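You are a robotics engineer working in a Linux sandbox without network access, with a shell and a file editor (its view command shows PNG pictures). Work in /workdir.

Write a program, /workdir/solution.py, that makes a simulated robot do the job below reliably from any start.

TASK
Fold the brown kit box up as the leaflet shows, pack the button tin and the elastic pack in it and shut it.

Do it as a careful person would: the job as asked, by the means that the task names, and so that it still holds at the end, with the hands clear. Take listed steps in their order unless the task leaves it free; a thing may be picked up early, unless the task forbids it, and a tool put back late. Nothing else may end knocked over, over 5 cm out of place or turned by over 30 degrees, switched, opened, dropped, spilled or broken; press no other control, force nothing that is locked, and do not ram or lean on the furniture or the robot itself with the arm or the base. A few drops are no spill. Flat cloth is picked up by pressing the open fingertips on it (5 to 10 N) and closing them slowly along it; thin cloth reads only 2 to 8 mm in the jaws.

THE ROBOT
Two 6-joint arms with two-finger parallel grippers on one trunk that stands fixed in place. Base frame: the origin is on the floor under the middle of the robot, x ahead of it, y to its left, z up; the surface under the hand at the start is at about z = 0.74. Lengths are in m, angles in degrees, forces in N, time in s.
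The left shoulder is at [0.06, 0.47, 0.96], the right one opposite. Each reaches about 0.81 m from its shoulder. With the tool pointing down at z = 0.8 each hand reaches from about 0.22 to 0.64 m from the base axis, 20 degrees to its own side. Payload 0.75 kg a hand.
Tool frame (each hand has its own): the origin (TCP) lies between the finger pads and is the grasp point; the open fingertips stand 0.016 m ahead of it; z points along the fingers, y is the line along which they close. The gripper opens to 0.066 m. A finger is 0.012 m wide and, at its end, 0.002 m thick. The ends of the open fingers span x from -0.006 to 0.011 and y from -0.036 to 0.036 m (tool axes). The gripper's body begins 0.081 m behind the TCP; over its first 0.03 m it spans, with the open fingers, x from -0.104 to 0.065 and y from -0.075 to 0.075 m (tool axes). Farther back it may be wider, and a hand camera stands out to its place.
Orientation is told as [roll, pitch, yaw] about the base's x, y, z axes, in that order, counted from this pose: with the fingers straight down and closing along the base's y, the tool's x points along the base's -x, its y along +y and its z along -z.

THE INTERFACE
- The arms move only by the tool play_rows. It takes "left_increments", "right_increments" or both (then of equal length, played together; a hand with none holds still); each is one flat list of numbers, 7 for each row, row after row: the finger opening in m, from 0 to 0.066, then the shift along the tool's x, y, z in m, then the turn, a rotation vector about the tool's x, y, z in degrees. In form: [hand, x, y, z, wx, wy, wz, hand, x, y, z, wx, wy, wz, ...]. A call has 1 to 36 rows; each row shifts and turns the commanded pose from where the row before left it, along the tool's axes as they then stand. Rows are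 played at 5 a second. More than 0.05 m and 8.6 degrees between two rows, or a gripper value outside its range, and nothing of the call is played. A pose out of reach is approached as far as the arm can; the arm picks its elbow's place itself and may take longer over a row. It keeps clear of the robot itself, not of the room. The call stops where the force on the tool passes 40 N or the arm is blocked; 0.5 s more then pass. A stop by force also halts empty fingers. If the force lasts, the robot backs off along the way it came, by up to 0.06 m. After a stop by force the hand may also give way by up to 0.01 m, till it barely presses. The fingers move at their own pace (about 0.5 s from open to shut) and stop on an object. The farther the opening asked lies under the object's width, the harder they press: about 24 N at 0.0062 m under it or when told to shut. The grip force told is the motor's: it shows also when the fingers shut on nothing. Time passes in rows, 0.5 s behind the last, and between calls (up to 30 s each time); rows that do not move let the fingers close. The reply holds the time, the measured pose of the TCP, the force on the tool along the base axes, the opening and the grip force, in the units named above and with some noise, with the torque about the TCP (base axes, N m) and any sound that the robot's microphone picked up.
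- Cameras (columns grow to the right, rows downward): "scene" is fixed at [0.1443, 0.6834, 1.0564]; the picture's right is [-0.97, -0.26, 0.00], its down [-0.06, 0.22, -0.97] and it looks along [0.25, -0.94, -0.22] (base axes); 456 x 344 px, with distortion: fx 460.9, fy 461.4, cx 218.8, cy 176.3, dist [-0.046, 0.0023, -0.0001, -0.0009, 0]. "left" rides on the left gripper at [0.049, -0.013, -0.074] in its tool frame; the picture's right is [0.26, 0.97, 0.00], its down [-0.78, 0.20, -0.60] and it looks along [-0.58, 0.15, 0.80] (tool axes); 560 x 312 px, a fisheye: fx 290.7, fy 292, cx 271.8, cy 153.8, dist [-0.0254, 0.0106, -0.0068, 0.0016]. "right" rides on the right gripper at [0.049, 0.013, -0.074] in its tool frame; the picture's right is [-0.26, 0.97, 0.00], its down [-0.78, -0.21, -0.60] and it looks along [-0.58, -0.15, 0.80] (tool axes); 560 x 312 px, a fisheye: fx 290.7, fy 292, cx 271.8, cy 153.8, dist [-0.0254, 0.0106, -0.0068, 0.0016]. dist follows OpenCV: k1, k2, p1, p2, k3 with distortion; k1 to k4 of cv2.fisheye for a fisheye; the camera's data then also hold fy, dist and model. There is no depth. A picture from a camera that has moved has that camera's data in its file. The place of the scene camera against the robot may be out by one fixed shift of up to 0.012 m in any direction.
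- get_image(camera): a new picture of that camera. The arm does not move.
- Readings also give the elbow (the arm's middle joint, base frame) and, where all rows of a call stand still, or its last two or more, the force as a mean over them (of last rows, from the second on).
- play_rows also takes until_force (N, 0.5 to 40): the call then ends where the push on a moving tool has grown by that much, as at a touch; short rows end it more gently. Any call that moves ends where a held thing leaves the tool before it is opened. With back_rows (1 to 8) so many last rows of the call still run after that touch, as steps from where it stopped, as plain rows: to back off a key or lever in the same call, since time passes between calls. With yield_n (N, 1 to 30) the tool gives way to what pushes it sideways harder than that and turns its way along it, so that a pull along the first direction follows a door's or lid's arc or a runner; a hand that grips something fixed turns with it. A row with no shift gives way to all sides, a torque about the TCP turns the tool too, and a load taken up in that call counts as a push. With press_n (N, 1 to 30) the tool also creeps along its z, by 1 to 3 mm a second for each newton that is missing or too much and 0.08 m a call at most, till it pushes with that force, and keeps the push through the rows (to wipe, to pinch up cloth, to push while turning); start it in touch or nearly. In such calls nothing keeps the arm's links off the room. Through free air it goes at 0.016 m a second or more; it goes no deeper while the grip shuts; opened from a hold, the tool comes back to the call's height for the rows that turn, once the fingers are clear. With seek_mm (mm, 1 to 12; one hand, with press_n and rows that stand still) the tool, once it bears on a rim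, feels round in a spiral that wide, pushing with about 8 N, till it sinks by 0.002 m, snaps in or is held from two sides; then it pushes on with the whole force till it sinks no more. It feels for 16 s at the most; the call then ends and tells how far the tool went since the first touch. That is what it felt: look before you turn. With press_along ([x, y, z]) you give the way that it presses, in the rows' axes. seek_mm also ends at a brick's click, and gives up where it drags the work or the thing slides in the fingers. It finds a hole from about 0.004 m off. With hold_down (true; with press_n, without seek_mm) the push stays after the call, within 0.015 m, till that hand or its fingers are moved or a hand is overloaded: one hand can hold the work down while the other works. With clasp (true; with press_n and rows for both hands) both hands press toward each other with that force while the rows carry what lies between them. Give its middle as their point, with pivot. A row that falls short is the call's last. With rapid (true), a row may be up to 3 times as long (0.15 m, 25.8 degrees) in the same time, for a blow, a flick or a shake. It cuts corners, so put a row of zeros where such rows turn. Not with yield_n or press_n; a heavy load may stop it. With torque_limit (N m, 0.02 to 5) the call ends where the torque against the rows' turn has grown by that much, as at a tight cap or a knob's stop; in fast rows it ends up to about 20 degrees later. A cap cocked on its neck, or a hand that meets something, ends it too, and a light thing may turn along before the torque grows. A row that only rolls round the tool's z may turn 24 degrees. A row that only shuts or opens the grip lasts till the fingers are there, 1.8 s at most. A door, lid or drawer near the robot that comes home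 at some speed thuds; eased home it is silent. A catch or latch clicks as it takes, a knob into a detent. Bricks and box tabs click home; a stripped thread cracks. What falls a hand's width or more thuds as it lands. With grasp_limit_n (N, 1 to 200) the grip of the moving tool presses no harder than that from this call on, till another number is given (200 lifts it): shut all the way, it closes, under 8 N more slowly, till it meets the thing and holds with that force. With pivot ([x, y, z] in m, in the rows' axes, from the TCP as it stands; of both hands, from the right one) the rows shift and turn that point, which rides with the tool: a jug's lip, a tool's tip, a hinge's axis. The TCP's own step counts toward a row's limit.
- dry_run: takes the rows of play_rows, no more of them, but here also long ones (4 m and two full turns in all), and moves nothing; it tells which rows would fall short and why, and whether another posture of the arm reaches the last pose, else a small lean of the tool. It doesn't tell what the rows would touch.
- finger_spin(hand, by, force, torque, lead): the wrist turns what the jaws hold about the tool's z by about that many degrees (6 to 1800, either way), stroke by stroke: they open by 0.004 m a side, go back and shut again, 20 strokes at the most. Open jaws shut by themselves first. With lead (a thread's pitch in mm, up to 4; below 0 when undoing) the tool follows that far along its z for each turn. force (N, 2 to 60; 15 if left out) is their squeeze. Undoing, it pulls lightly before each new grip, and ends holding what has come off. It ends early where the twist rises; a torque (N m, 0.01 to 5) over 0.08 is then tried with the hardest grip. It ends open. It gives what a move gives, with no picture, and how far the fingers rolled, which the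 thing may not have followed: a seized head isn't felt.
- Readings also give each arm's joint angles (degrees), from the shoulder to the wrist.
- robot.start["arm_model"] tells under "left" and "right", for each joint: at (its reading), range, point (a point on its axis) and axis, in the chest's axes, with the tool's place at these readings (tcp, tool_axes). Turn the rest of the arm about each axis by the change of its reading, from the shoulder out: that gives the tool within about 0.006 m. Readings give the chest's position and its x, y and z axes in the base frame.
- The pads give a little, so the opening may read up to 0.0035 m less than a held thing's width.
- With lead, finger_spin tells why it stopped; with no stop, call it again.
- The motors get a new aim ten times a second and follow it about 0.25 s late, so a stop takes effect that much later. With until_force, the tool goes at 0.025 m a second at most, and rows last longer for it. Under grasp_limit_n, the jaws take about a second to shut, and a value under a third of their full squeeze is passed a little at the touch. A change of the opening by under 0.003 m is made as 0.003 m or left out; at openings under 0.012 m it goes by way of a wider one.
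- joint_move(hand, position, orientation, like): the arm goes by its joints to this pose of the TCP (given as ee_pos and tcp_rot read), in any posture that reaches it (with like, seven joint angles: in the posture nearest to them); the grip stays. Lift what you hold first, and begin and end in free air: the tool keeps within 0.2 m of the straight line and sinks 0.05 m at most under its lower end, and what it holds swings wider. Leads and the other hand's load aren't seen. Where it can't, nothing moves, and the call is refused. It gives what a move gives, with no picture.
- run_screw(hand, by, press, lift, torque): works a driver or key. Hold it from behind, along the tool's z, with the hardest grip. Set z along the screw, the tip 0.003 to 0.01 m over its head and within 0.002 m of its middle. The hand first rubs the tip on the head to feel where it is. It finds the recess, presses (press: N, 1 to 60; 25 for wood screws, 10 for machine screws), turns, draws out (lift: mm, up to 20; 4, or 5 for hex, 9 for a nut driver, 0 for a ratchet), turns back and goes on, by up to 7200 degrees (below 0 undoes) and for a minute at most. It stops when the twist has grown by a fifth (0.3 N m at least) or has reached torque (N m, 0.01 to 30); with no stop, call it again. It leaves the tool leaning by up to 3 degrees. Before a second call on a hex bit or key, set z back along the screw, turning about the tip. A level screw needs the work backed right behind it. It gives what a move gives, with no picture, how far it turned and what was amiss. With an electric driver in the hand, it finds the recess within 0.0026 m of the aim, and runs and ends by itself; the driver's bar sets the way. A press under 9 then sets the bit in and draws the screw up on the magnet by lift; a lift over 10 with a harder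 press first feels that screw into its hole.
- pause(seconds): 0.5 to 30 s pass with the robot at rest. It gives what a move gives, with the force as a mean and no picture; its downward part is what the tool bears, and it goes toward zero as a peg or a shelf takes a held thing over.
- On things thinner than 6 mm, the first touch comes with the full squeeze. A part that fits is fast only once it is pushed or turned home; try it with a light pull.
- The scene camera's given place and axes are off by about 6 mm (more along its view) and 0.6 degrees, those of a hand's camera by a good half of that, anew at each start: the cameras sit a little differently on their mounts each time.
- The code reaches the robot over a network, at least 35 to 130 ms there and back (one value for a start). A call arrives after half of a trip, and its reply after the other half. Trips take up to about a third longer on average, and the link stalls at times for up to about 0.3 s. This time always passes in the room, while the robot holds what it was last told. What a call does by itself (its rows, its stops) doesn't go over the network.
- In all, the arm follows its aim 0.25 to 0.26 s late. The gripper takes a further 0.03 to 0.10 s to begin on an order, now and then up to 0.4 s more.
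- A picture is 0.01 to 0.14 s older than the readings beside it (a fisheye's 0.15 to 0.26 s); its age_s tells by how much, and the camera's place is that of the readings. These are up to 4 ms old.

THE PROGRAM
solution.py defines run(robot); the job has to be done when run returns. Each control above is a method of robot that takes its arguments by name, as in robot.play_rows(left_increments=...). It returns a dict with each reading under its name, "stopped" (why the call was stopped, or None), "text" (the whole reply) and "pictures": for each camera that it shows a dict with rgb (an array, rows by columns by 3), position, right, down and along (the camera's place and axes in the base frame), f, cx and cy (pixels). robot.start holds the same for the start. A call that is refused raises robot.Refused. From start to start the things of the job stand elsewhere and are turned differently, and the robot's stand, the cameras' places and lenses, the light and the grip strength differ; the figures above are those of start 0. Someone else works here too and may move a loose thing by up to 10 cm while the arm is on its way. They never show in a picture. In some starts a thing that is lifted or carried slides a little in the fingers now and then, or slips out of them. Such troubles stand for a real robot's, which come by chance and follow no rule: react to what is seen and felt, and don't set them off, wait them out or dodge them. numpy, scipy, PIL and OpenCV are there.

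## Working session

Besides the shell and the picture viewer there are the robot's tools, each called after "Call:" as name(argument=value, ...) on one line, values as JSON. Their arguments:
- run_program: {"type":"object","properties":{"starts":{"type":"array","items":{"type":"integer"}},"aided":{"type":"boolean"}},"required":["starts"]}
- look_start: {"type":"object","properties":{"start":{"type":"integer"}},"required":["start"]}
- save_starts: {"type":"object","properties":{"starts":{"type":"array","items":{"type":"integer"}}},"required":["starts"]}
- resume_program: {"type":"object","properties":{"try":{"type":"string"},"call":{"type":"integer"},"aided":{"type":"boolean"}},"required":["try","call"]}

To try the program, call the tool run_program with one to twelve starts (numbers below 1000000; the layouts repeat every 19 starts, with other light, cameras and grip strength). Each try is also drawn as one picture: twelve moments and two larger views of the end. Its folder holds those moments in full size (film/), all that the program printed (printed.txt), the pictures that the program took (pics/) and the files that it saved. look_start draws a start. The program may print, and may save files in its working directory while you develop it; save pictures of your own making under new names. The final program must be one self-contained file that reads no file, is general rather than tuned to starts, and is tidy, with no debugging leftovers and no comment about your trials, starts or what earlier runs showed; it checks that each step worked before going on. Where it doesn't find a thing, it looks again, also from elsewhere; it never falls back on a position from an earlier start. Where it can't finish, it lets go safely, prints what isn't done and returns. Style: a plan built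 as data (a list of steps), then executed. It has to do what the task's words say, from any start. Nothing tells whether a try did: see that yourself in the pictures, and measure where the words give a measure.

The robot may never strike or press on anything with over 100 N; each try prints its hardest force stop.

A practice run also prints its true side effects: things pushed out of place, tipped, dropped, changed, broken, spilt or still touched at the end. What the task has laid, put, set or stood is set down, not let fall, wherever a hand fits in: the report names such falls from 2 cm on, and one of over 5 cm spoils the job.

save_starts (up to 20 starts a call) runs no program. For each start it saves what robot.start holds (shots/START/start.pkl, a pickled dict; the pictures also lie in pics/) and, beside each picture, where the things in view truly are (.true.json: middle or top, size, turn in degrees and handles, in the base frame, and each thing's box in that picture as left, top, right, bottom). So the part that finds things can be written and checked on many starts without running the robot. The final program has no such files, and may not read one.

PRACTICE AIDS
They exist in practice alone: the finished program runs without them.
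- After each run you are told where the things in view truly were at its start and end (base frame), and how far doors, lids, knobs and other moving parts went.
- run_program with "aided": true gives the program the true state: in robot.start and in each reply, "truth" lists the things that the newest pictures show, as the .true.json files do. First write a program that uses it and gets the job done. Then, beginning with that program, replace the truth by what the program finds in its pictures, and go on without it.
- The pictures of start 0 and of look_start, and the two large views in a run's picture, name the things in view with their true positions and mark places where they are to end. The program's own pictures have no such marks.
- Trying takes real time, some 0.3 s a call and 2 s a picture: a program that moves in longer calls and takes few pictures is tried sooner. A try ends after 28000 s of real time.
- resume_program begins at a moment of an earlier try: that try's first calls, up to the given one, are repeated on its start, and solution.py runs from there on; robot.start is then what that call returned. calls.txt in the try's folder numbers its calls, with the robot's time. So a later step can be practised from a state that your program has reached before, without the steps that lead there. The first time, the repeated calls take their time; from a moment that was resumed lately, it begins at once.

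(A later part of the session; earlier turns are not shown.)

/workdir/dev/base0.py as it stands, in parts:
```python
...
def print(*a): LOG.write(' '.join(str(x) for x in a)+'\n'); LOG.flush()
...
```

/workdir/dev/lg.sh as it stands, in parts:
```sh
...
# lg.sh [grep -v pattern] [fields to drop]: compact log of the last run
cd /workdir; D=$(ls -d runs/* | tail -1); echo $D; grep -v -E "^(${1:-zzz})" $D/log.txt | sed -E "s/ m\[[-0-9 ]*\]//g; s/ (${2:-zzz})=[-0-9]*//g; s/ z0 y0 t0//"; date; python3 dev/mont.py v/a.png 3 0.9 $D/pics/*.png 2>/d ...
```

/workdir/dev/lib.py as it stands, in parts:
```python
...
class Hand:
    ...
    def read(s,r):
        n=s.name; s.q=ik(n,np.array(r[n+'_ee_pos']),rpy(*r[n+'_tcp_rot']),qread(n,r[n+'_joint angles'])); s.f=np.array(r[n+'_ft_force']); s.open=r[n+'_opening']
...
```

```bash
cd /workdir
python3 - <<'E'
import pickle,glob,numpy as np
np.set_printoptions(precision=1,suppress=True,linewidth=200)
for f in ['026_start6/cp_cal','044_start6/cp_sides','045_start6/cp_ears','048_start6/cp_lifted','058_start6/cp_front','069_start6/cp_fl']:
    d=pickle.loads(bytes.fromhex(open('runs/'+f+'.txt').read()))
    print(f,[ (k,d[k]['loc']*1000,np.degrees(d[k]['slow'])) for k in 'LR'])
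print([(np.degrees(d[k]['x'][:6]),d[k]['x'][6:]*1000) for k in 'LR'])
E
for r in 044 045 048 052 053 058 060; do echo "== $r"; grep -v TEXT runs/${r}_start6/log.txt | sed -E "s/ m\[[-0-9 ]*\]//g; s/ z0 y0 t0//; s/ (wL|wR|Fl)=[-0-9]*//g" | cut -c1-150 | head -0; done; grep -v TEXT runs/044_start6/log.txt | sed -E "s/ m\[[-0-9 ]*\]//g; s/ z0 y0 t0//" | cut -c1-130
```

```text
026_start6/cp_cal [('L', array([0., 0., 0.]), array([ 0. ,  0. ,  0.1,  0.1,  0.1, -0. ])), ('R', array([0., 0., 0.]), array([ 0.1, -0.1, -0.1, -0. ,  0.4,  0.3]))]
044_start6/cp_sides [('L', array([ 0. ,  0. , -5.5]), array([ 0. ,  0. ,  0.1,  0.1,  0.1, -0. ])), ('R', array([0., 0., 0.]), array([ 0.2, -0.3,  0.1, -0.2,  0.3,  0.5]))]
045_start6/cp_ears [('L', array([ 0. ,  0. , -5.5]), array([ 0. ,  0. ,  0.1,  0.1,  0.1, -0. ])), ('R', array([0. , 0. , 0.1]), array([ 0.2, -0.3,  0.1, -0.2,  0.3,  0.5]))]
048_start6/cp_lifted [('L', array([ 0. ,  0. , -5.5]), array([ 0. ,  0. ,  0.1,  0.1,  0.1, -0. ])), ('R', array([0. , 0. , 0.2]), array([ 0.2, -0.3,  0.1, -0.2,  0.3,  0.5]))]
058_start6/cp_front [('L', array([ 0. ,  0. , -5.5]), array([ 0. ,  0.1, -0. ,  0.1,  0. , -0.1])), ('R', array([0. , 0. , 0.2]), array([ 0.2, -0.3,  0.1, -0.2,  0.3,  0.5]))]
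069_start6/cp_fl [('L', array([ 0. ,  0. , -5.5]), array([ 0. ,  0.1, -0. ,  0.1,  0. , -0.1])), ('R', array([0. , 0. , 0.2]), array([ 0.2, -0.3,  0.1, -0.2,  0.3,  0.5]))]
[(array([-0.6, -0.2,  0.2,  0.6, -2.9, -0.6]), array([-5.4,  2.1, -0.4])), (array([ 0.7,  0.6, -0.6, -3.6, -0.2,  0.1]), array([-5.3,  3.1,  0.2]))]
== 044
== 045
== 048
== 052
== 053
== 058
== 060
out r[156 -21 34] e[27 -1 28] f[6 1 12] box -1 0 beL=-3 beR=-26 feL=-3 feR=-25 sL=39 sR=89
top r[42 -19 22] e[2 1 4] f[8 1 18] box -1 0 beL=-31 beR=-26 feL=-31 feR=-25 sL=148 sR=89
wait box -2 -1 beL=-75 beR=-26 feL=-75 feR=-25 sL=160 sR=89
back r[90 -18 69] e[-1 2 -1] f[0 0 -5] box -2 -1 beL=-42 beR=-26 feL=-42 feR=-25 sL=95 sR=89
out r[-129 -17 6] e[0 3 -1] f[-4 -4 5] box -2 -1 beL=-42 beR=-26 feL=-42 feR=-25 sL=95 sR=115
top r[-40 -19 20] e[1 1 -1] f[-18 -9 22] box 0 0 z0 y1 t0 beL=-42 beR=-56 feL=-42 feR=-48 sL=95 sR=154
wait box 1 -0 z0 y1 t0 beL=-42 beR=-57 feL=-42 feR=-49 sL=95 sR=154
back r[-90 -18 70] e[2 2 0] f[0 -1 -7] box 1 -0 z0 y1 t0 beL=-42 beR=-31 feL=-42 feR=-26 sL=95 sR=92
sides box 0 0 beL=-42 beR=-31 feL=-42 feR=-26 sL=95 sR=92
CP sides 100
a0 r[-98 -121 13] e[1 2 -1] f[-4 -1 5] box 0 0 beL=-42 beR=-28 feL=-42 feR=-26 sL=95 sR=92
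e45 r[-38 -115 10] e[0 2 -2] f[-7 -2 3] box 0 0 beL=-42 beR=51 feL=-42 feR=-26 sL=95 sR=92
ear r[-40 -53 11] e[1 1 -2] f[6 -1 -6] box 0 0 beL=-42 beR=143 feL=-42 feR=-26 sL=95 sR=88
wait box 0 0 beL=-42 beR=143 feL=-42 feR=-26 sL=95 sR=88
back r[-33 -109 66] e[-1 2 -1] f[7 2 -6] box 0 0 beL=-42 beR=80 feL=-42 feR=-26 sL=95 sR=87
a0 r[106 -127 17] e[7 -4 3] f[-4 -4 5] box 0 0 beL=-46 beR=80 feL=-42 feR=-26 sL=91 sR=87
e45 r[37 -113 11] e[0 3 0] f[8 -2 -6] box 0 0 beL=-33 beR=80 feL=-42 feR=-26 sL=92 sR=87
ear r[39 -51 11] e[0 4 0] f[-6 -2 5] box 0 0 beL=-33 beR=80 feL=-42 feR=-26 sL=92 sR=87
wait box 0 0 beL=-33 beR=80 feL=-42 feR=-26 sL=92 sR=87
back r[31 -107 63] e[-1 4 -3] f[6 1 -6] box 0 0 beL=-33 beR=80 feL=-42 feR=-26 sL=92 sR=87
```

```bash
cd /workdir; for r in 045 048 052 053 058; do echo "== $r"; grep -v TEXT runs/${r}_start6/log.txt | sed -E "s/ m\[[-0-9 ]*\]//g; s/ z0 y0 t0//; s/ (wL|wR|Fl|beL|beR)=[-0-9]*//g" | cut -c1-140; done | head -120; ls runs/058_start6; grep -n "def run" -A22 runs/058_start6/*.py | head -40
```

```text
== 045
a0 r[-112 -115 11] e[1 1 -1] f[-3 -1 4] box 0 0 feL=-42 feR=-26 sL=95 sR=92
e45 r[-38 -115 11] e[0 2 -2] f[-8 -2 4] box 0 0 feL=-42 feR=-26 sL=95 sR=92
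ear r[-40 -52 11] e[1 1 -2] f[7 0 -6] box 0 0 feL=-42 feR=-26 sL=95 sR=87
wait box 0 0 feL=-42 feR=-26 sL=95 sR=87
back r[-32 -109 66] e[0 2 -1] f[6 1 -6] box 0 0 feL=-42 feR=-26 sL=95 sR=87
a0 r[122 -113 13] e[2 3 1] f[-9 -2 4] box 0 0 feL=-42 feR=-26 sL=95 sR=87
e45 r[41 -116 12] e[4 0 1] f[9 -2 -6] box 0 0 feL=-42 feR=-26 sL=93 sR=87
ear r[40 -53 11] e[1 1 0] f[-8 -4 5] box 0 0 feL=-42 feR=-26 sL=83 sR=87
wait box 0 0 feL=-42 feR=-26 sL=83 sR=87
back r[31 -107 63] e[-1 3 -3] f[6 2 -5] box 0 0 feL=-42 feR=-26 sL=83 sR=87
hold r[2 -48 2] e[2 2 0] f[-8 -5 27] box 1 -2 feL=-42 feR=-26 sL=83 sR=87
a0 l[122 114 12] e[1 -1 2] f[-14 13 4] box 0 1 feL=-42 feR=-26 sL=83 sR=87
e45 l[44 118 10] e[4 2 -5] f[10 -9 -7] box 0 1 feL=40 feR=-26 sL=87 sR=87
ear l[46 49 16] e[0 -2 2] f[-8 11 4] box 1 1 feL=150 feR=-26 sL=86 sR=87
wait box 1 1 feL=150 feR=-26 sL=86 sR=87
back l[33 110 65] e[-2 0 -6] f[7 -8 -4] box 1 1 feL=84 feR=-26 sL=85 sR=87
a0 l[-109 114 9] e[0 -1 1] f[-4 8 4] box 0 0 feL=84 feR=-26 sL=85 sR=87
e45 l[-43 113 12] e[-4 -2 -1] f[-9 9 4] box 0 0 feL=84 feR=45 sL=85 sR=90
ear l[-41 50 14] e[4 0 2] f[-8 14 4] box 0 0 feL=84 feR=143 sL=85 sR=87
wait box 0 0 feL=84 feR=144 sL=85 sR=87
back l[-35 109 64] e[-2 -1 -4] f[8 -10 -6] box 0 0 feL=84 feR=81 sL=85 sR=87
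ears box 0 0 feL=84 feR=81 sL=85 sR=87
CP ears 154
grip r[-97 45 31] e[1 0 -1] f[2 2 5] box 1 -1 feL=84 feR=81 sL=85 sR=88
open 0.0019
lift r[-98 45 61] e[-1 -1 -2] f[-2 -1 -6] box -1 -1 z18 y0 t8 feL=84 feR=81 sL=85 sR=81
under l[-37 156 21] e[3 1 -1] f[-5 8 4] box -0 -4 z18 y0 t8 F=4 I=2 T=2 feL=84 feR=81 sL=85 sR=81
lower r[-96 44 40] e[1 -1 0] f[0 0 4] box 2 -2 z6 y0 t2 B=-1 F=10 I=4 T=5 feL=84 feR=81 sL=85 sR=87
shut l[-42 156 20] e[-2 -7 6] f[1 -7 3] box 1 1 z5 y0 t2 F=5 I=19 T=14 feL=84 feR=81 sL=85 sR=87
open 0.0021
off r[-101 46 87] e[-2 1 -2] f[1 0 -6] box 0 4 F=8 I=18 T=13 feL=84 feR=81 sL=85 sR=87
press l[-39 161 14] e[1 -1 -1] f[0 0 6] box 2 6 F=5 I=22 T=14 feL=84 feR=81 sL=85 sR=87
k0.3 l[-53 173 15] e[-1 2 -5] f[0 1 -1] box 1 25 z4 y4 t2 I=43 T=14 feL=84 feR=81 sL=85 sR=87
k0.6 l[-62 178 23] e[1 -1 -1] f[-1 6 8] box -6 35 z15 y6 t8 F=1 I=60 T=13 feL=84 feR=81 sL=85 sR=87
k1.0 l[-76 188 22] e[2 0 -4] f[-2 9 6] box -34 48 z10 y1 t5 F=1 I=84 T=12 feL=84 feR=81 sR=87
wait box -34 48 z9 y1 t5 F=1 I=85 T=12 feL=84 feR=81 sR=87
hold r[-19 -15 2] e[1 5 0] f[-6 -3 20] box -2 2 F=3 I=84 T=10 feL=84 feR=81 sL=85 sR=87
creased box 0 0 F=3 I=84 T=10 feL=84 feR=81 sL=85 sR=87
CP creased 189
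depth 17.066142844149645
F60 l[-39 118 61] e[0 4 -6] f[-4 14 -4] box 1 -0 F=54 I=35 T=2 feL=84 feR=84 sL=85 sR=85
wait box 1 -0 F=54 I=35 T=2 feL=84 feR=84 sL=85 sR=85
off l[-40 148 92] e[-1 0 -3] f[4 -12 -3] box 1 -0 F=26 I=45 T=3 feL=84 feR=81 sL=85 sR=85
lifted box 0 0 F=26 I=45 T=3 feL=84 feR=81 sL=85 sR=85
CP lifted 197
== 048
grip r[-98 45 31] e[1 0 -1] f[2 3 6] box 1 -0 feL=84 feR=81 sL=85 sR=88
open 0.0019
lift r[-94 45 74] e[-2 0 -2] f[-2 -1 -7] box 3 -0 z26 y0 t11 feL=84 feR=81 sL=85 sR=78
under l[-43 150 27] e[2 0 0] f[-5 8 3] box 4 -1 z26 y0 t11 F=1 feL=84 feR=81 sL=85 sR=77
lower r[-96 45 52] e[1 0 1] f[2 1 4] box 1 -0 z13 y0 t4 F=7 I=3 T=3 feL=84 feR=81 sL=85 sR=84
shut l[-40 133 16] e[5 0 3] f[-5 9 7] box -1 -8 z11 y-2 t4 B=-1 F=7 I=14 T=19 feL=84 feR=81 sL=85 sR=84
open 0.0023
off r[-101 41 96] e[-1 0 -1] f[-1 0 -5] box -4 -10 z6 y-3 t3 B=1 F=9 I=12 T=18 feL=84 feR=81 sL=85 sR=84
press l[-41 132 4] e[4 -1 -1] f[-3 6 6] box -5 -11 z0 y-3 t0 F=6 I=13 T=22 feL=84 feR=81 sL=85 sR=84
k0.3 l[-58 145 3] e[-2 -2 -2] f[0 0 0] box -11 6 z1 y2 t0 F=3 I=14 T=41 feL=84 feR=81 sL=85 sR=84
k0.6 l[-67 158 7] e[1 -2 2] f[-3 7 5] box -16 23 z11 y4 t6 F=1 I=14 T=61 feL=84 feR=81 sL=85 sR=84
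k1.0 l[-81 176 5] e[2 -3 0] f[-2 11 6] box -42 39 z3 y0 t1 I=10 T=88 feL=84 feR=81 sL=85 sR=84
wait box -42 39 z2 y0 t1 I=10 T=88 feL=84 feR=81 sL=85 sR=84
hold r[-19 -17 2] e[1 3 0] f[-10 -7 25] box 0 0 F=1 I=8 T=89 feL=84 feR=81 sL=85 sR=84
creased box 0 0 F=1 I=8 T=89 feL=84 feR=81 sL=85 sR=84
CP creased 189
depth [-39.4 136. 4.8]
F60 l[-39 117 42] e[0 5 0] f[-7 24 4] box 0 0 F=51 I=-2 T=47 feL=84 feR=82 sL=85 sR=84
wait box 0 0 F=52 I=-2 T=47 feL=84 feR=82 sL=85 sR=84
off l[-41 140 91] e[-1 -1 -3] f[4 -14 -3] box 1 1 F=24 I=1 T=52 feL=84 feR=81 sL=85 sR=84
lifted box 0 0 F=24 I=1 T=52 feL=84 feR=81 sL=85 sR=84
CP lifted 197
in l[-19 146 12] e[1 -3 0] f[-5 8 3] box 0 0 F=24 I=1 T=52 feL=84 feR=81 sL=85 sR=84
F80 l[-17 119 36] e[3 4 -4] f[-6 13 0] box 0 0 F=76 I=1 T=52 feL=88 feR=87 sL=85 sR=83
wait box 0 0 F=77 I=1 T=52 feL=88 feR=87 sL=85 sR=83
free l[-21 154 40] e[-1 -1 -4] f[5 -10 -4] box 0 0 F=40 I=1 T=52 feL=84 feR=81 sL=85 sR=83
J75 l[-19 94 60] e[1 -1 -3] f[-5 11 2] box 0 0 F=68 I=4 T=74 feL=86 feR=86 sL=85 sR=83
J90 l[-19 84 48] e[1 1 -3] f[-3 10 4] box 0 0 F=71 I=7 T=86 feL=87 feR=89 sL=85 sR=85
I14 l[-19 80 38] e[1 5 -2] f[-5 12 14] box 0 0 F=70 I=16 T=92 feL=91 feR=90 sL=90 sR=90
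I28 l[-19 77 33] e[1 3 2] f[-2 4 15] box 0 0 F=75 I=44 T=73 feL=96 feR=95 sL=91 sR=91
I44 l[-18 75 32] e[2 0 8] f[-3 3 16] box 0 0 F=77 I=62 T=60 feL=96 feR=95 sL=92 sR=92
I60 l[-18 76 31] e[2 -2 13] f[-1 -1 11] box 0 0 F=83 I=104 T=26 feL=96 feR=89 sL=92 sR=92
STOP stopped in row 4 (left hand): the held thing left the tool; the commanded pose is now the measured one
I76 l[-20 85 16] e[0 0 0] f[-3 9 1] box 1 2 F=89 I=100 T=68 feL=90 feR=90 sL=92 sR=92
I86 l[-20 87 16] e[0 3 1] f[-6 12 4] box 0 5 F=90 I=105 T=70 feL=90 feR=90 sL=92 sR=92
shut l[-19 86 15] e[1 3 -1] f[-7 18 3] box 1 3 F=90 I=110 T=70 feL=90 feR=90 sL=92 sR=92
0.0084
wait box 1 3 F=90 I=110 T=70 feL=90 feR=90 sL=92 sR=92
open l[-19 87 14] e[0 1 -2] f[6 -18 -2] box 1 3 F=89 I=98 T=70 feL=90 feR=90 sL=92 sR=92
up l[-19 88 70] e[0 2 -6] f[2 -4 -4] box 0 10 F=51 I=61 T=43 feL=88 feR=88 sL=92 sR=91
up l[-19 187 112] e[0 1 -4] f[4 -12 -2] box 0 10 F=51 I=61 T=43 feL=88 feR=88 sL=92 sR=91
rolled box 0 10 F=51 I=61 T=43 feL=88 feR=88 sL=92 sR=91
CP rolled 231
== 052
hold r[-20 -17 2] e[1 4 0] f[-7 -8 23] box 0 0 F=24 I=1 T=52 feL=84 feR=81 sL=85 sR=84
in l[-20 146 12] e[0 -2 0] f[-6 7 3] box 0 0 F=24 I=1 T=52 feL=84 feR=81 sL=85 sR=84
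F80 l[-17 114 37] e[3 4 -3] f[-6 13 1] box 0 0 F=83 I=1 T=52 feL=89 feR=88 sL=85 sR=83
wait box 0 0 F=84 I=1 T=52 feL=89 feR=88 sL=85 sR=83
free l[-20 153 41] e[0 -2 -3] f[6 -10 -5] box 0 0 F=44 I=1 T=52 feL=84 feR=81 sL=85 sR=83
J75 l[-20 94 56] e[0 -1 -3] f[-5 10 3] box 0 0 F=69 I=4 T=72 feL=87 feR=86 sL=85 sR=83
seat l[-19 86 37] e[1 1 -1] f[-3 7 9] box 0 0 F=69 I=10 T=97 feL=88 feR=88 sL=90 sR=90
wait box 0 0 F=69 I=10 T=97 feL=88 feR=88 sL=90 sR=90
F88 l[-20 76 40] e[0 3 -6] f[-5 12 3] box 0 1 F=79 I=6 T=90 feL=89 feR=89 sL=90 sR=90
I12 l[-19 73 35] e[1 4 -1] f[-3 9 10] box 0 1 F=77 I=14 T=93 feL=90 feR=90 sL=90 sR=90
0.0525
I30 l[-19 72 30] e[1 1 3] f[-4 8 10] box 0 1 F=79 I=42 T=76 feL=90 feR=90 sL=90 sR=90
0.047
STOP stopped in row 4 (left hand): the held thing left the tool; the comman
I50 l[-20 81 17] e[0 6 -4] f[8 -15 -3] box 1 1 F=87 I=67 T=80 feL=90 feR=90 sL=90 sR=90
0.038
g20 l[-21 80 22] e[-1 2 3] f[0 -2 -2] box 1 2 F=89 I=64 T=95 feL=90 feR=90 sL=90 sR=90
g11 l[-21 81 22] e[-1 -2 3] f[3 -11 0] box 1 2 F=89 I=70 T=91 feL=90 feR=90 sL=90 sR=90
shut l[-21 81 22] e[-1 -3 3] f[8 -20 0] box 1 2 F=89 I=72 T=90 feL=90 feR=90 sL=90 sR=90
0.0168
pinched box 1 2 F=89 I=73 T=89 feL=90 feR=90 sL=90 sR=90
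CP pinched 228
down l[-21 82 22] e[-1 -2 3] f[4 -12 10] box 1 2 F=89 I=75 T=88 feL=90 feR=90 sL=90 sR=90
0.0164
open l[-23 81 20] e[-2 0 -2] f[4 -12 -2] box 1 2 F=88 I=67 T=89 feL=90 feR=90 sL=90 sR=90
up l[-25 84 76] e[-4 2 -6] f[0 0 -5] box 1 2 F=50 I=40 T=56 feL=88 feR=88 sL=90 sR=90
== 053
open l[-20 72 20] e[0 1 3] f[-8 18 4] box 0 0 F=88 I=56 T=85 feL=90 feR=90 sL=90 sR=90
down l[-21 75 9] e[-1 2 2] f[-2 3 3] box 0 0 F=89 I=60 T=94 feL=90 feR=90 sL=90 sR=90
calls.txt
cp_front.txt
film
film.png
log.txt
printed.txt
solution.py
442:def run(robot):
443-    W=World(robot); L,R=W.L,W.R; u=-20; W.rebox(); A=side(0,15); c=lambda g,w:((u,88-g/2,w),A,g)
444-    L.go(c(26,20),c(34,17)); L.go(c(34,12),c(30,7),push=(0,0,-6)); fine(W,'d')
445-    for g in (24,18,13): L.go(c(g,6),c(g,6)); fine(W,'g%d'%g)
446-    L.go((*c(9,6)[:2],0),c(9,6)[:1],c(9,6)[:1]); fine(W,'shut')
447-    t,A=L.tip(); L.go((t,A,14,(0,0,0)),(t,),(t,)); fine(W,'open')
448-    L.go((t+[0,0,16],),speed=40); fine(W,'up')
449-    L.go((t+[0,0,16],A,0),(t+[0,0,16],),(t+[0,0,16],),(t+[0,0,16],)); fine(W,'shut')
450-    for f in (10,20,28): L.go((t+[0,0,13],),push=(0,0,-f)); fine(W,'drag%d'%f)
451-    L.go((t+[0,0,6],),speed=20); fine(W,'slide')
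452-    t,A=L.tip(); L.go((t,A,22,(0,0,0)),(t,),(t,)); fine(W,'open')
453-    L.go((t+[0,0,75],),speed=60); fine(W,'up'); A=aim(8,0,90)
454-    L.go(((u,80,62),A,0),tol=1.5)
455-    for f in (10,20,28): L.go(((u,80,51),),speed=40,push=(0,0,-f)); fine(W,'press%d'%f)
456-    L.go(((u,80,62),),push=(0,0,0)); L.go(((u,90,110),)); fine(W,'off'); unpress(R,60); W.cp('front')
```

```bash
cd /workdir; wc -l dev/*.py; cat dev/lib.py
```

```text
   68 dev/back.py
   71 dev/back_070.py
   31 dev/base0.py
   34 dev/box.py
   25 dev/cam0.py
   17 dev/e1.py
   17 dev/e10.py
   45 dev/e11.py
   21 dev/e12.py
   37 dev/e13.py
   38 dev/e14.py
   44 dev/e15.py
    9 dev/e16.py
    3 dev/e17.py
   21 dev/e2.py
   14 dev/e3.py
   29 dev/e4.py
   32 dev/e5.py
   28 dev/e6.py
   17 dev/e7.py
   21 dev/e8.py
   46 dev/e9.py
   21 dev/e_cal.py
   14 dev/e_lag.py
   33 dev/e_sag.py
    4 dev/fine.py
   28 dev/kin.py
  181 dev/lib.py
   33 dev/mock.py
   14 dev/mont.py
    5 dev/reach.py
    1 dev/state.py
   85 dev/steps.py
    3 dev/t.py
   29 dev/t_cal.py
   25 dev/t_err.py
   21 dev/t_fing.py
   11 dev/t_lag.py
   22 dev/t_lay.py
   36 dev/t_sag.py
   26 dev/t_sag2.py
   30 dev/t_templ.py
  100 dev/vis.py
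 1390 total
import numpy as np, cv2, pickle, json
from cam0 import *
from vis import *
from kin import *
np.set_printoptions(precision=1, suppress=True, linewidth=200)
LOG=open('log.txt','w')
def log(*a): LOG.write(' '.join(' '.join(str(x) for x in a).split()).replace('[ ','[')+'\n'); LOG.flush()
def rvec(R): return cv2.Rodrigues(R)[0].ravel()
TIP=np.array([0.0023,0,0.016])
KP=np.array([150,265,227,60,37,10.])
BAND=np.radians([.31,.55,.46,.17,.12,.27])
SAG=np.array([[0,0,0,0],[5.5,4.3,.6,0],[0,2.85,5.7,-1],[0,0,8.7,.8],[0,0,3.5,1.75],[0,0,0,0]])/1000
def sag(h,q):
    p,R,ax,pt=fk(h,q,True); V=np.array([pt[2]-pt[0],pt[3]-pt[2],R[:,2]*.1,R[:,0]*.1])
    return (SAG*(ax@np.cross(V,[0,0,9.81]).T)).sum(1)
def aim(lean,toward,cam):
    """fingers lean (deg from straight down) pointing toward azimuth; tool x toward azimuth cam (deg in box frame, 0=+u, 90=+v)"""
    t=np.radians(toward)
    return rotm(np.radians(lean)*np.array([np.sin(t),-np.cos(t),0]))@Rz(np.radians(cam+180))@R0
def at(p,R,g,side):
    """middle tip position that puts the finger on tool side `side` (+-1) at p"""
    return np.array(p,float)-R[:,1]*side*g/2
class Hand:
    def __init__(s,W,name):
        s.W,s.name,s.robot=W,name,W.robot; st=s.robot.start
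        s.q=qread(name,st[name+'_joint angles']); s.read(st)
        s.p,s.R=fk(name,s.q+sag(name,s.q)); s.R=R0.copy(); s.slow=np.zeros(6); s.fast=np.zeros(6); s.dir=np.zeros(6); s.g=st[name+'_opening']; s.qd=s.q.copy(); s.comp=np.zeros(6); s.F=np.zeros(3)
        s.x=np.zeros(9); s.P=np.diag(np.r_[np.radians([.7,.7,.7,2.5,2,1.5]),.004,.004,.002]**2); s.loc=np.zeros(3)
    def mount(s,c):
        p,R=fk(s.name,s.q); sg=-1 if s.name=='left' else 1
        s.o0=R.T@(c['position']-p); s.A0=axes(c)@R; u,_,vt=np.linalg.svd(s.A0); s.A0=u@vt
        s.o,s.A,n=fit_fingers(c,s.o0,s.A0,s.g)
    def read(s,r):
        n=s.name; s.q=ik(n,np.array(r[n+'_ee_pos']),rpy(*r[n+'_tcp_rot']),qread(n,r[n+'_joint angles'])); s.f=np.array(r[n+'_ft_force']); s.open=r[n+'_opening']
    def true(s,q=None):
        p,R=fk(s.name,(s.q if q is None else q)+s.x[:6]); return p+s.x[6:]+s.loc,R
    def tip(s,q=None):
        p,R=s.true(q); Rb,tb=s.W.B; return Rb.T@(p+R@TIP-tb)*1000,Rb.T@R
    def emit(s,rows,g):
        Rb,tb=s.W.B
        p,R,ax,pt=fk(s.name,s.qd,True); s.qc=s.qd+sag(s.name,s.qd)+s.slow+s.fast+s.dir*BAND+np.cross(ax,p+R@TIP-pt)@(Rb@s.F)/KP; p,R=fk(s.name,s.qc)
        n=max(1,int(np.ceil(max(np.linalg.norm(p-s.p)/0.048,np.degrees(np.linalg.norm(rvec(s.R.T@R)))/8.4))))
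        rv=rvec(s.R.T@R)/n; d=(p-s.p)/n
        for i in range(n): rows.append([g,*(s.R.T@d),*np.degrees(rv)]); s.R=s.R@rotm(rv)
        s.p,s.R=p,R
    def plan(s,way,speed=150,turn=35,ramp=0,push=None):
        """way: list of (tip mm, R or None, opening mm or None) in box frame"""
        Rb,tb=s.W.B; t0,Ra=s.tip(s.qd); rows=[]; g=s.g
        for i,w in enumerate(way):
            t1=np.array(w[0],float); R1=Ra if len(w)<2 or w[1] is None else w[1]
            ga=g
            if len(w)>2 and w[2] is not None: g=w[2]/1000
            R=Rb@R1; q0=s.qd+s.x[:6]; q1=ik(s.name,Rb@t1/1000+tb-R@TIP-s.x[6:]-s.loc,R,np.array([0,0,0,0,1.5,0]),True)
            ro=np.degrees(np.linalg.norm(rvec(Ra.T@R1)))
            T=max(np.linalg.norm(t1-t0)/speed,ro/turn,np.degrees(np.abs(q1-q0)[3:].max())/max(75,turn),abs(g-ga)*1000/ramp if ramp else 0); n=max(1,int(np.ceil(T*5-0.01)))
            ks=list(np.arange(1,n+1)/n)
            if i==len(way)-1 and max(np.linalg.norm(t1-t0)/n/6,ro/n/2)>1: ks=ks[:-1]+[1-.45/n,1-.17/n,1-.05/n,1]
            Fa=s.F; Fb=np.array(w[3],float) if len(w)>3 else Fa
            for k in ks:
                s.F=Fa+(Fb-Fa)*k
                q=q0+(q1-q0)*k; want=Rb@(t0+(t1-t0)*k)/1000+tb-s.x[6:]-s.loc
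                for it in range(5):
                    p,R,ax,pt=fk(s.name,q,True); p=p+R@TIP; J=np.cross(ax[:3],p-pt[:3]).T; q[:3]+=np.linalg.solve(J.T@J+1e-5*np.eye(3),J.T@(want-p))
                q=q-s.x[:6]
                if (q<LIM[:,0]).any() or (q>LIM[:,1]).any() or q[2]<0.45 or q[4]<.15: log('LIMIT',s.name,np.degrees(q),t1); raise SystemExit
                s.dir=np.clip(s.dir+(q-s.qd)/np.radians(.05),-1,1); s.fast*=np.exp(-np.abs(q-s.qd).max()/.15); s.qd=q; s.emit(rows,ga+(g-ga)*k if ramp else g)
            t0,Ra=t1,R1
        if ramp:
            gs=[s.g]+[r[0] for r in rows[:-1]]; now=s.g
            for r,x in zip(rows,gs):
                if abs(x-now)>=.0031: now=x
                r[0]=now
            s.emit(rows,g)
        s.g=g
        if push is not None:
            F0=s.F
            for k in (1,2,3): s.F=F0+(np.array(push)-F0)*k/3; s.emit(rows,g)
        return rows
    def settle(s,tol):
        for i in range(6):
            e=s.tip()[0]-s.tip(s.qd)[0]; dq=s.qd-s.q
            if np.linalg.norm(e)<tol: break
            sg=np.sign(dq); act=np.abs(dq)*[.45,.45,.35,.2,.2,.02]>.0002
            same=act&(sg*s.dir>.9); rev=act&~same
            s.fast+=np.where(act,dq,0)-np.where(rev,.25*sg*BAND,0); s.dir=np.where(act,sg,s.dir)
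            rows=[]; s.emit(rows,s.g); s.W.play({s.name:rows},free=False)
    def go(s,*way,tag='',speed=150,turn=35,ramp=0,push=None,tol=None,**kw):
        r=s.W.play({s.name:s.plan(way,speed,turn,ramp,push)},free=bool(tol),**kw)
        if r['stopped']: r=s.W.play({s.name:s.plan(way[-1:],speed,turn,ramp,push)})
        if tol:
            s.learn(); s.settle(tol)
        s.W.report(tag,s); return r
    def sync(h): h.p,h.R=fk(h.name,h.q+sag(h.name,h.q)+h.slow); h.qd=h.q.copy(); h.dir[:]=0; h.fast[:]=0; h.F=np.zeros(3)
    def learn(s):
        d=.25*np.clip(s.qd-s.q+s.fast,-.01,.01); s.slow+=d; s.fast-=d
    def look(s,fit=True):
        c=s.W.pic(s.name)
        if not fit: return
        Rb,tb=s.W.B; p,R=s.true(); At=s.A@R.T; eye=p+R@s.o; dbg={}
        Rc,tc,n,m=fit_flat(c,At@Rb,At@(tb-eye),radii=(30,18,10,5,3,3),dbg=dbg)
        eye=Rb@(-Rc.T@tc)+tb; Rt=(Rc@Rb.T).T@s.A; pt=eye-Rt@s.o
        s.loc[:]=0; p,R,ax,pts=fk(s.name,s.q+s.x[:6],True)
        J=np.r_[np.c_[np.cross(ax,p-pts).T,np.eye(3)],np.c_[ax.T,np.zeros((3,3))]]
        y=np.r_[pt-p-s.x[6:],rvec(Rt@R.T)]; N=np.diag(np.r_[[.0012]*3,[.005]*3]**2)
        if n>40:
            K=s.P@J.T@np.linalg.inv(J@s.P@J.T+N); s.x=s.x+K@y; s.P=s.P-K@J@s.P
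        log('look',s.name,n,round(m,2),'innov',y[:3]*1000,np.degrees(y[3:]),'x',np.degrees(s.x[:6]),s.x[6:]*1000)
SEEN=set()
NAMES={'left side':'sL','right side':'sR','left front ear':'feL','right front ear':'feR','left back ear':'beL','right back ear':'beR','front wall':'F','wall top':'T','inner wall':'I','back wall':'B','lid':'Lid','left lid wing':'wL','right lid wing':'wR','lid flap':'Fl'}
class World:
    def __init__(s,robot):
        s.robot=robot; s.truth=robot.start['truth']; s.ang={}; s.pics=[]; s.lag=[]; s.n=0; s.cps={}
        if 'STATE' in globals():
            d=pickle.loads(bytes.fromhex(STATE)); s.B=d['B']; s.n=d['n']; s.ang=d['ang']; s.L,s.R=Hand.__new__(Hand),Hand.__new__(Hand)
            for h,k in ((s.L,'L'),(s.R,'R')): h.__dict__.update(d[k]); h.W,h.robot=s,robot
            return
        s.B=box_pose(s.truth)
        s.L,s.R=Hand(s,'left'),Hand(s,'right'); s.pics=[]; s.lag=[]
        for h in (s.L,s.R):
            if h.name in robot.start['pictures']: h.mount(robot.start['pictures'][h.name])
    def play(s,rows,free=False,**kw):
        n=max(map(len,rows.values()))
        for r in rows.values(): r+=[[r[-1][0]]+[0]*6]*(n-len(r))
        for i in range(0,n,36):
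            if n>2:
                s.n+=1; tx=s.robot.dry_run(**{h+'_increments':[float(x) for row in v[i:i+36] for x in row] for h,v in rows.items()})['text']
                if 'heard' in tx: log('DRY',tx[tx.find('heard'):][:40])
                if 'short' in tx: log('SHORT',tx[:40],tx[tx.find('('):][:100]); raise SystemExit
            s.n+=1; r=s.robot.play_rows(**{h+'_increments':[float(x) for row in v[i:i+36] for x in row] for h,v in rows.items()},**kw)
            q0={h.name:h.q for h in (s.L,s.R)}; s.L.read(r); s.R.read(r); s.last=r; s.lag+=[dict(h=h.name,q0=q0[h.name],q=h.q,qc=h.qc,qd=h.qd,F=h.F,free=free,dir=h.dir,f=h.f,m=r[h.name+'_moment'],n=n) for h in (s.L,s.R) if h.name in rows and i+36>=n]; s.truth=r['truth']
            for l in r['text'].split('\n'):
                if not l.startswith(('left_','right_','chest','clock','truth')) and l.strip() and l[:25] not in SEEN: SEEN.add(l[:25]); log('TEXT',l[:200])
            if r['stopped']:
                log('STOP',r['stopped'][:70]); again={}
                for h in (s.L,s.R):
                    F=h.F; h.sync()
                    if h.name not in rows and F.any(): again[h.name]=h.plan([h.tip()],push=F)
                if again: s.play(again)
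                if 'limit' in r['stopped']: raise SystemExit
                break
        return r
    def both(s,l,r,tag='',**kw):
        s.play({'left':s.L.plan(l,**kw),'right':s.R.plan(r,**kw)},free=True); s.L.learn(); s.R.learn(); s.report(tag,s.L,s.R)
    def pic(s,c):
        s.n+=1; r=s.robot.get_image(camera=c); s.truth=r['truth']; p=r['pictures'][c]
        if 'heard' in r['text']: log('PIC heard')
        s.pics.append(dict(cam=c,pic=p,truth=s.truth,B=s.B,hands={h.name:dict(q=h.q,x=h.x,o=h.o,A=h.A,g=h.open) for h in (s.L,s.R)})); return p
    def state(s):
        new={NAMES[t['name'][14:]]:t['now'] for t in s.truth if 'now' in t}
        ld=[t for t in s.truth if t['name']=='brown kit box lid']
        if ld and 'B' not in new:
            d=s.B[0].T@(np.array(ld[0]['centre'])-ld[0]['pivot']); new['B']=np.degrees(np.arctan2(d[2],-d[1]))-new['Lid']
        s.ang.update(new)
        b=[t for t in s.truth if t['name']=='brown kit box']
        if b:
            Rb,tb=box_pose(s.truth); d=s.B[0].T@(tb-s.B[1])*1000
            bs='box %.0f %.0f z%.0f y%.0f t%.0f'%(d[0],d[1],b[0]['centre'][2]*1000-741,np.degrees(rvec(s.B[0].T@Rb)[2]),b[0].get('tilt',0))
        else: bs=''
        return bs+' '+' '.join('%s=%.0f'%(k,v) for k,v in sorted(new.items()) if abs(v)>0.5)
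    def report(s,tag,*hs):
        if not tag: s.state(); return
        ex=[l for l in s.last['text'].split('\n') if 'sound' in l or 'heard' in l or 'click' in l]
        log(tag.ljust(6),' '.join('%s%s e%s f%s m%s'%(h.name[0],h.tip()[0].round(0).astype(int),(h.tip()[0]-h.tip(h.qd)[0]).round(0).astype(int),h.f.round(0).astype(int),(np.array(s.last[h.name+'_moment'])*100).round().astype(int)) for h in hs),s.state(),*ex)
    def cp(s,name):
        s.wait(0.5,name); f=lambda h:{k:v for k,v in h.__dict__.items() if k not in('W','robot')}
        s.cps[name]=dict(B=s.B,n=s.n,ang=s.ang,L=f(s.L),R=f(s.R)); open('cp_%s.txt'%name,'w').write(pickle.dumps(s.cps[name]).hex()); log('CP',name,s.n)
    def rebox(s,*xy): s.B=box_pose(s.truth)
    def wait(s,t,tag='wait'):
        s.n+=1; s.last=s.robot.pause(seconds=t); s.truth=s.last['truth']; s.L.read(s.last); s.R.read(s.last); s.report(tag)
    def calibrate(s):
        L,R=s.L,s.R
        s.both([((-60,330,200),aim(0,0,180),66)],[((-30,-60,200),aim(0,0,180))]); R.look()
        R.go(((-30,-40,130),aim(20,120,-90)),tol=9); R.look()
        R.go(((-60,-40,130),aim(25,0,-130)),tol=9); R.look()
        s.both([((-30,60,150),aim(25,-90,180))],[((-50,-260,170),aim(0,0,-120))]); L.look()
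        L.go(((-20,20,130),aim(30,-70,90)),tol=9); L.look()
    def save(s): pickle.dump(s.pics,open('pics.pkl','wb')); pickle.dump(s.lag,open('lag.pkl','wb'))

def about(p,R,piv,axis,deg):
    M=rotm(np.array(axis,float)*np.radians(deg)); piv=np.array(piv,float)
    return piv+M@(np.array(p,float)-piv),M@R
```

```bash
cd /workdir; cat dev/kin.py; cat dev/box.py
```

```text
import numpy as np, cv2
from scipy.spatial.transform import Rotation as Rot
R0 = np.diag([-1., 1., -1.])
def Rz(a): c,s=np.cos(a),np.sin(a); return np.array([[c,-s,0],[s,c,0],[0,0,1.]])
def Ry(a): c,s=np.cos(a),np.sin(a); return np.array([[c,0,s],[0,1.,0],[-s,0,c]])
def rpy(r, p, y): return Rot.from_euler('xyz', [r, p, y], degrees=True).as_matrix() @ R0
UP,FORE,HAND,BEND=0.3059,0.3000,0.1997,np.radians(11.22)
SH={'left':np.array([0.06,0.47,0.96]),'right':np.array([0.06,-0.47,0.96])}
LIM=np.radians([[-175,175],[-104,70],[2,178],[-175,175],[-105,126],[-175,175]])
def qread(h,a):
    a=np.radians(a); s=-1 if h=='left' else 1
    return np.array([s*a[0],a[1],a[3],s*a[4],a[5],s*a[6]])
def fk(h,q,full=False):
    A=Rz(q[0]); e=SH[h]+UP*(A@Ry(q[1]+BEND))[:,2]; F=A@Ry(q[1]+q[2]); w=e+FORE*F[:,2]
    G=F@Rz(q[3]); R=G@Ry(q[4])@Rz(q[5]); p=w+HAND*R[:,2]
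    if full:
        ax=np.array([[0,0,1.],A[:,1],A[:,1],F[:,2],G[:,1],R[:,2]]); pt=np.array([SH[h],SH[h],e,w,w,w])
        return p,R,ax,pt
    return p,R
def ik(h,p,R,near,up_only=False):
    d=p-HAND*R[:,2]-SH[h]; D=np.linalg.norm(d); az=np.arctan2(d[1],d[0])
    el=np.arccos(np.clip((D*D-UP**2-FORE**2)/(2*UP*FORE),-1,1))
    up=np.arctan2(np.hypot(d[0],d[1]),d[2])-np.arctan2(FORE*np.sin(el),UP+FORE*np.cos(el))
    M=(Rz(az)@Ry(up+el)).T@R
    b=np.arccos(np.clip(M[2,2],-1,1)); a=np.arctan2(M[1,2],M[0,2]); c=np.arctan2(M[2,1],-M[2,0])
    wrap=lambda x,n:(x-n+np.pi)%(2*np.pi)-np.pi+n
    sols=[np.array([az,up-BEND,el+BEND,wrap(a+k,near[3]),s*b,wrap(c+k,near[5])]) for k,s in((0,1),(np.pi,-1))]
    return sols[0] if up_only else min(sols,key=lambda q:np.abs(q-near).sum())
def frame(name,ang):
    """(R,t): flat coordinates of a panel -> box frame"""
    par,pt,ax,_=PANELS[name]
    if par is None: return np.eye(3),np.zeros(3)
    R,t=frame(par,ang); M=rotm(np.radians(ang.get(name,0))*np.array([*ax,0.])); p=np.array([*pt,HALF])
    return R@M,t+R@(p-M@p)
def spot(name,ang,u,v,w=0):
    R,t=frame(name,ang); return R@[u,v,w]+t,R
def finger(g,side,depth):
    return np.array([(x,side*(g/2+y),-d) for d in (0,depth) for x in (-4.9-.364*d,4.9+.23*d) for y in (.087*d,2+.364*d)])
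def touch(p,n,R,g,side,depth,bite=0):
    """middle tip so that finger `side` lies against the plane (p, outward normal n), its tip beside p"""
    V=(finger(g,side,depth) if g>3 else np.r_[finger(g,1,depth),finger(g,-1,depth)])@R.T; m=p-R[:,1]*side*g/2
    return m+n*(((p-m-V)@n).max()-bite)
LONG={'sL':'sideL','sR':'sideR','feL':'fearL','feR':'fearR','beL':'bearL','beR':'bearR','F':'front','T':'top','I':'inner','B':'back','Lid':'lid','wL':'wingL','wR':'wingR','Fl':'flap'}
def angles(W): return {LONG[k]:v for k,v in W.ang.items()}
def press(h,p,A,g,f,tag='press'):
    p=np.array(p,float); h.go((p+[0,0,12],A,g),speed=120); h.go((p,),speed=30,push=(0,0,-f))
    h.loc=h.loc+[0,0,(2-h.tip()[0][2])/1000]; h.go((p*[1,1,0]+[0,0,2],),tag=tag)
def unpress(h,up=60,back=(0,0)):
    t=h.tip(h.qd)[0]; h.W.play({h.name:h.plan([(t,)],push=(0,0,0))+h.plan([(t+[0,0,15],),(t+[*back,up],)])})
def carry(W,h,x,y,yaw=0,lift=4):
    Rb,tb=W.B; t,A=h.tip(); a=Rb.T@(np.array([x,y,.74])-tb)*1000; rv=rvec(Rb.T@Rz(np.radians(yaw))); up=np.array([0,0,lift])
    h.go((t+up,A),*[(a*k+rotm(rv*k)@t+up,rotm(rv*k)@A) for k in (.5,1)],(a+rotm(rv)@t,),speed=70,turn=20,tag='carry')
    W.rebox(); log('at',W.B[1]*1000,np.degrees(rvec(W.B[0])[2]),'open',h.open)

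def lay(name,ang,u,v,A,g=0,side=0,bite=0):
    """middle tip so that the finger (side 0: both) lies against the panel's outer face with its tip over (u, v)"""
    R,t=frame(name,ang); d=np.repeat(np.arange(0,70,2.),10); k=np.tile(np.repeat(np.linspace(0,1,5),2),35); o=np.tile([0,1],175)
    P=np.concatenate([np.c_[(-4.9-.364*d)*(1-k)+(4.9+.23*d)*k,sd*(g/2+np.where(o,2+.364*d,.087*d)),-d] for sd in ((side,) if side else (-1,1))])
    m=np.array([u,v,0.])-R.T@A[:,1]*side*g/2; Q=m+P@(R.T@A).T; poly=np.float32(PANELS[name][3])
    ins=np.array([cv2.pointPolygonTest(poly,(float(a),float(b)),False)>=0 for a,b in Q[:,:2]])
    m[2]-=Q[ins,2].max()-bite
    return R@m+t
```

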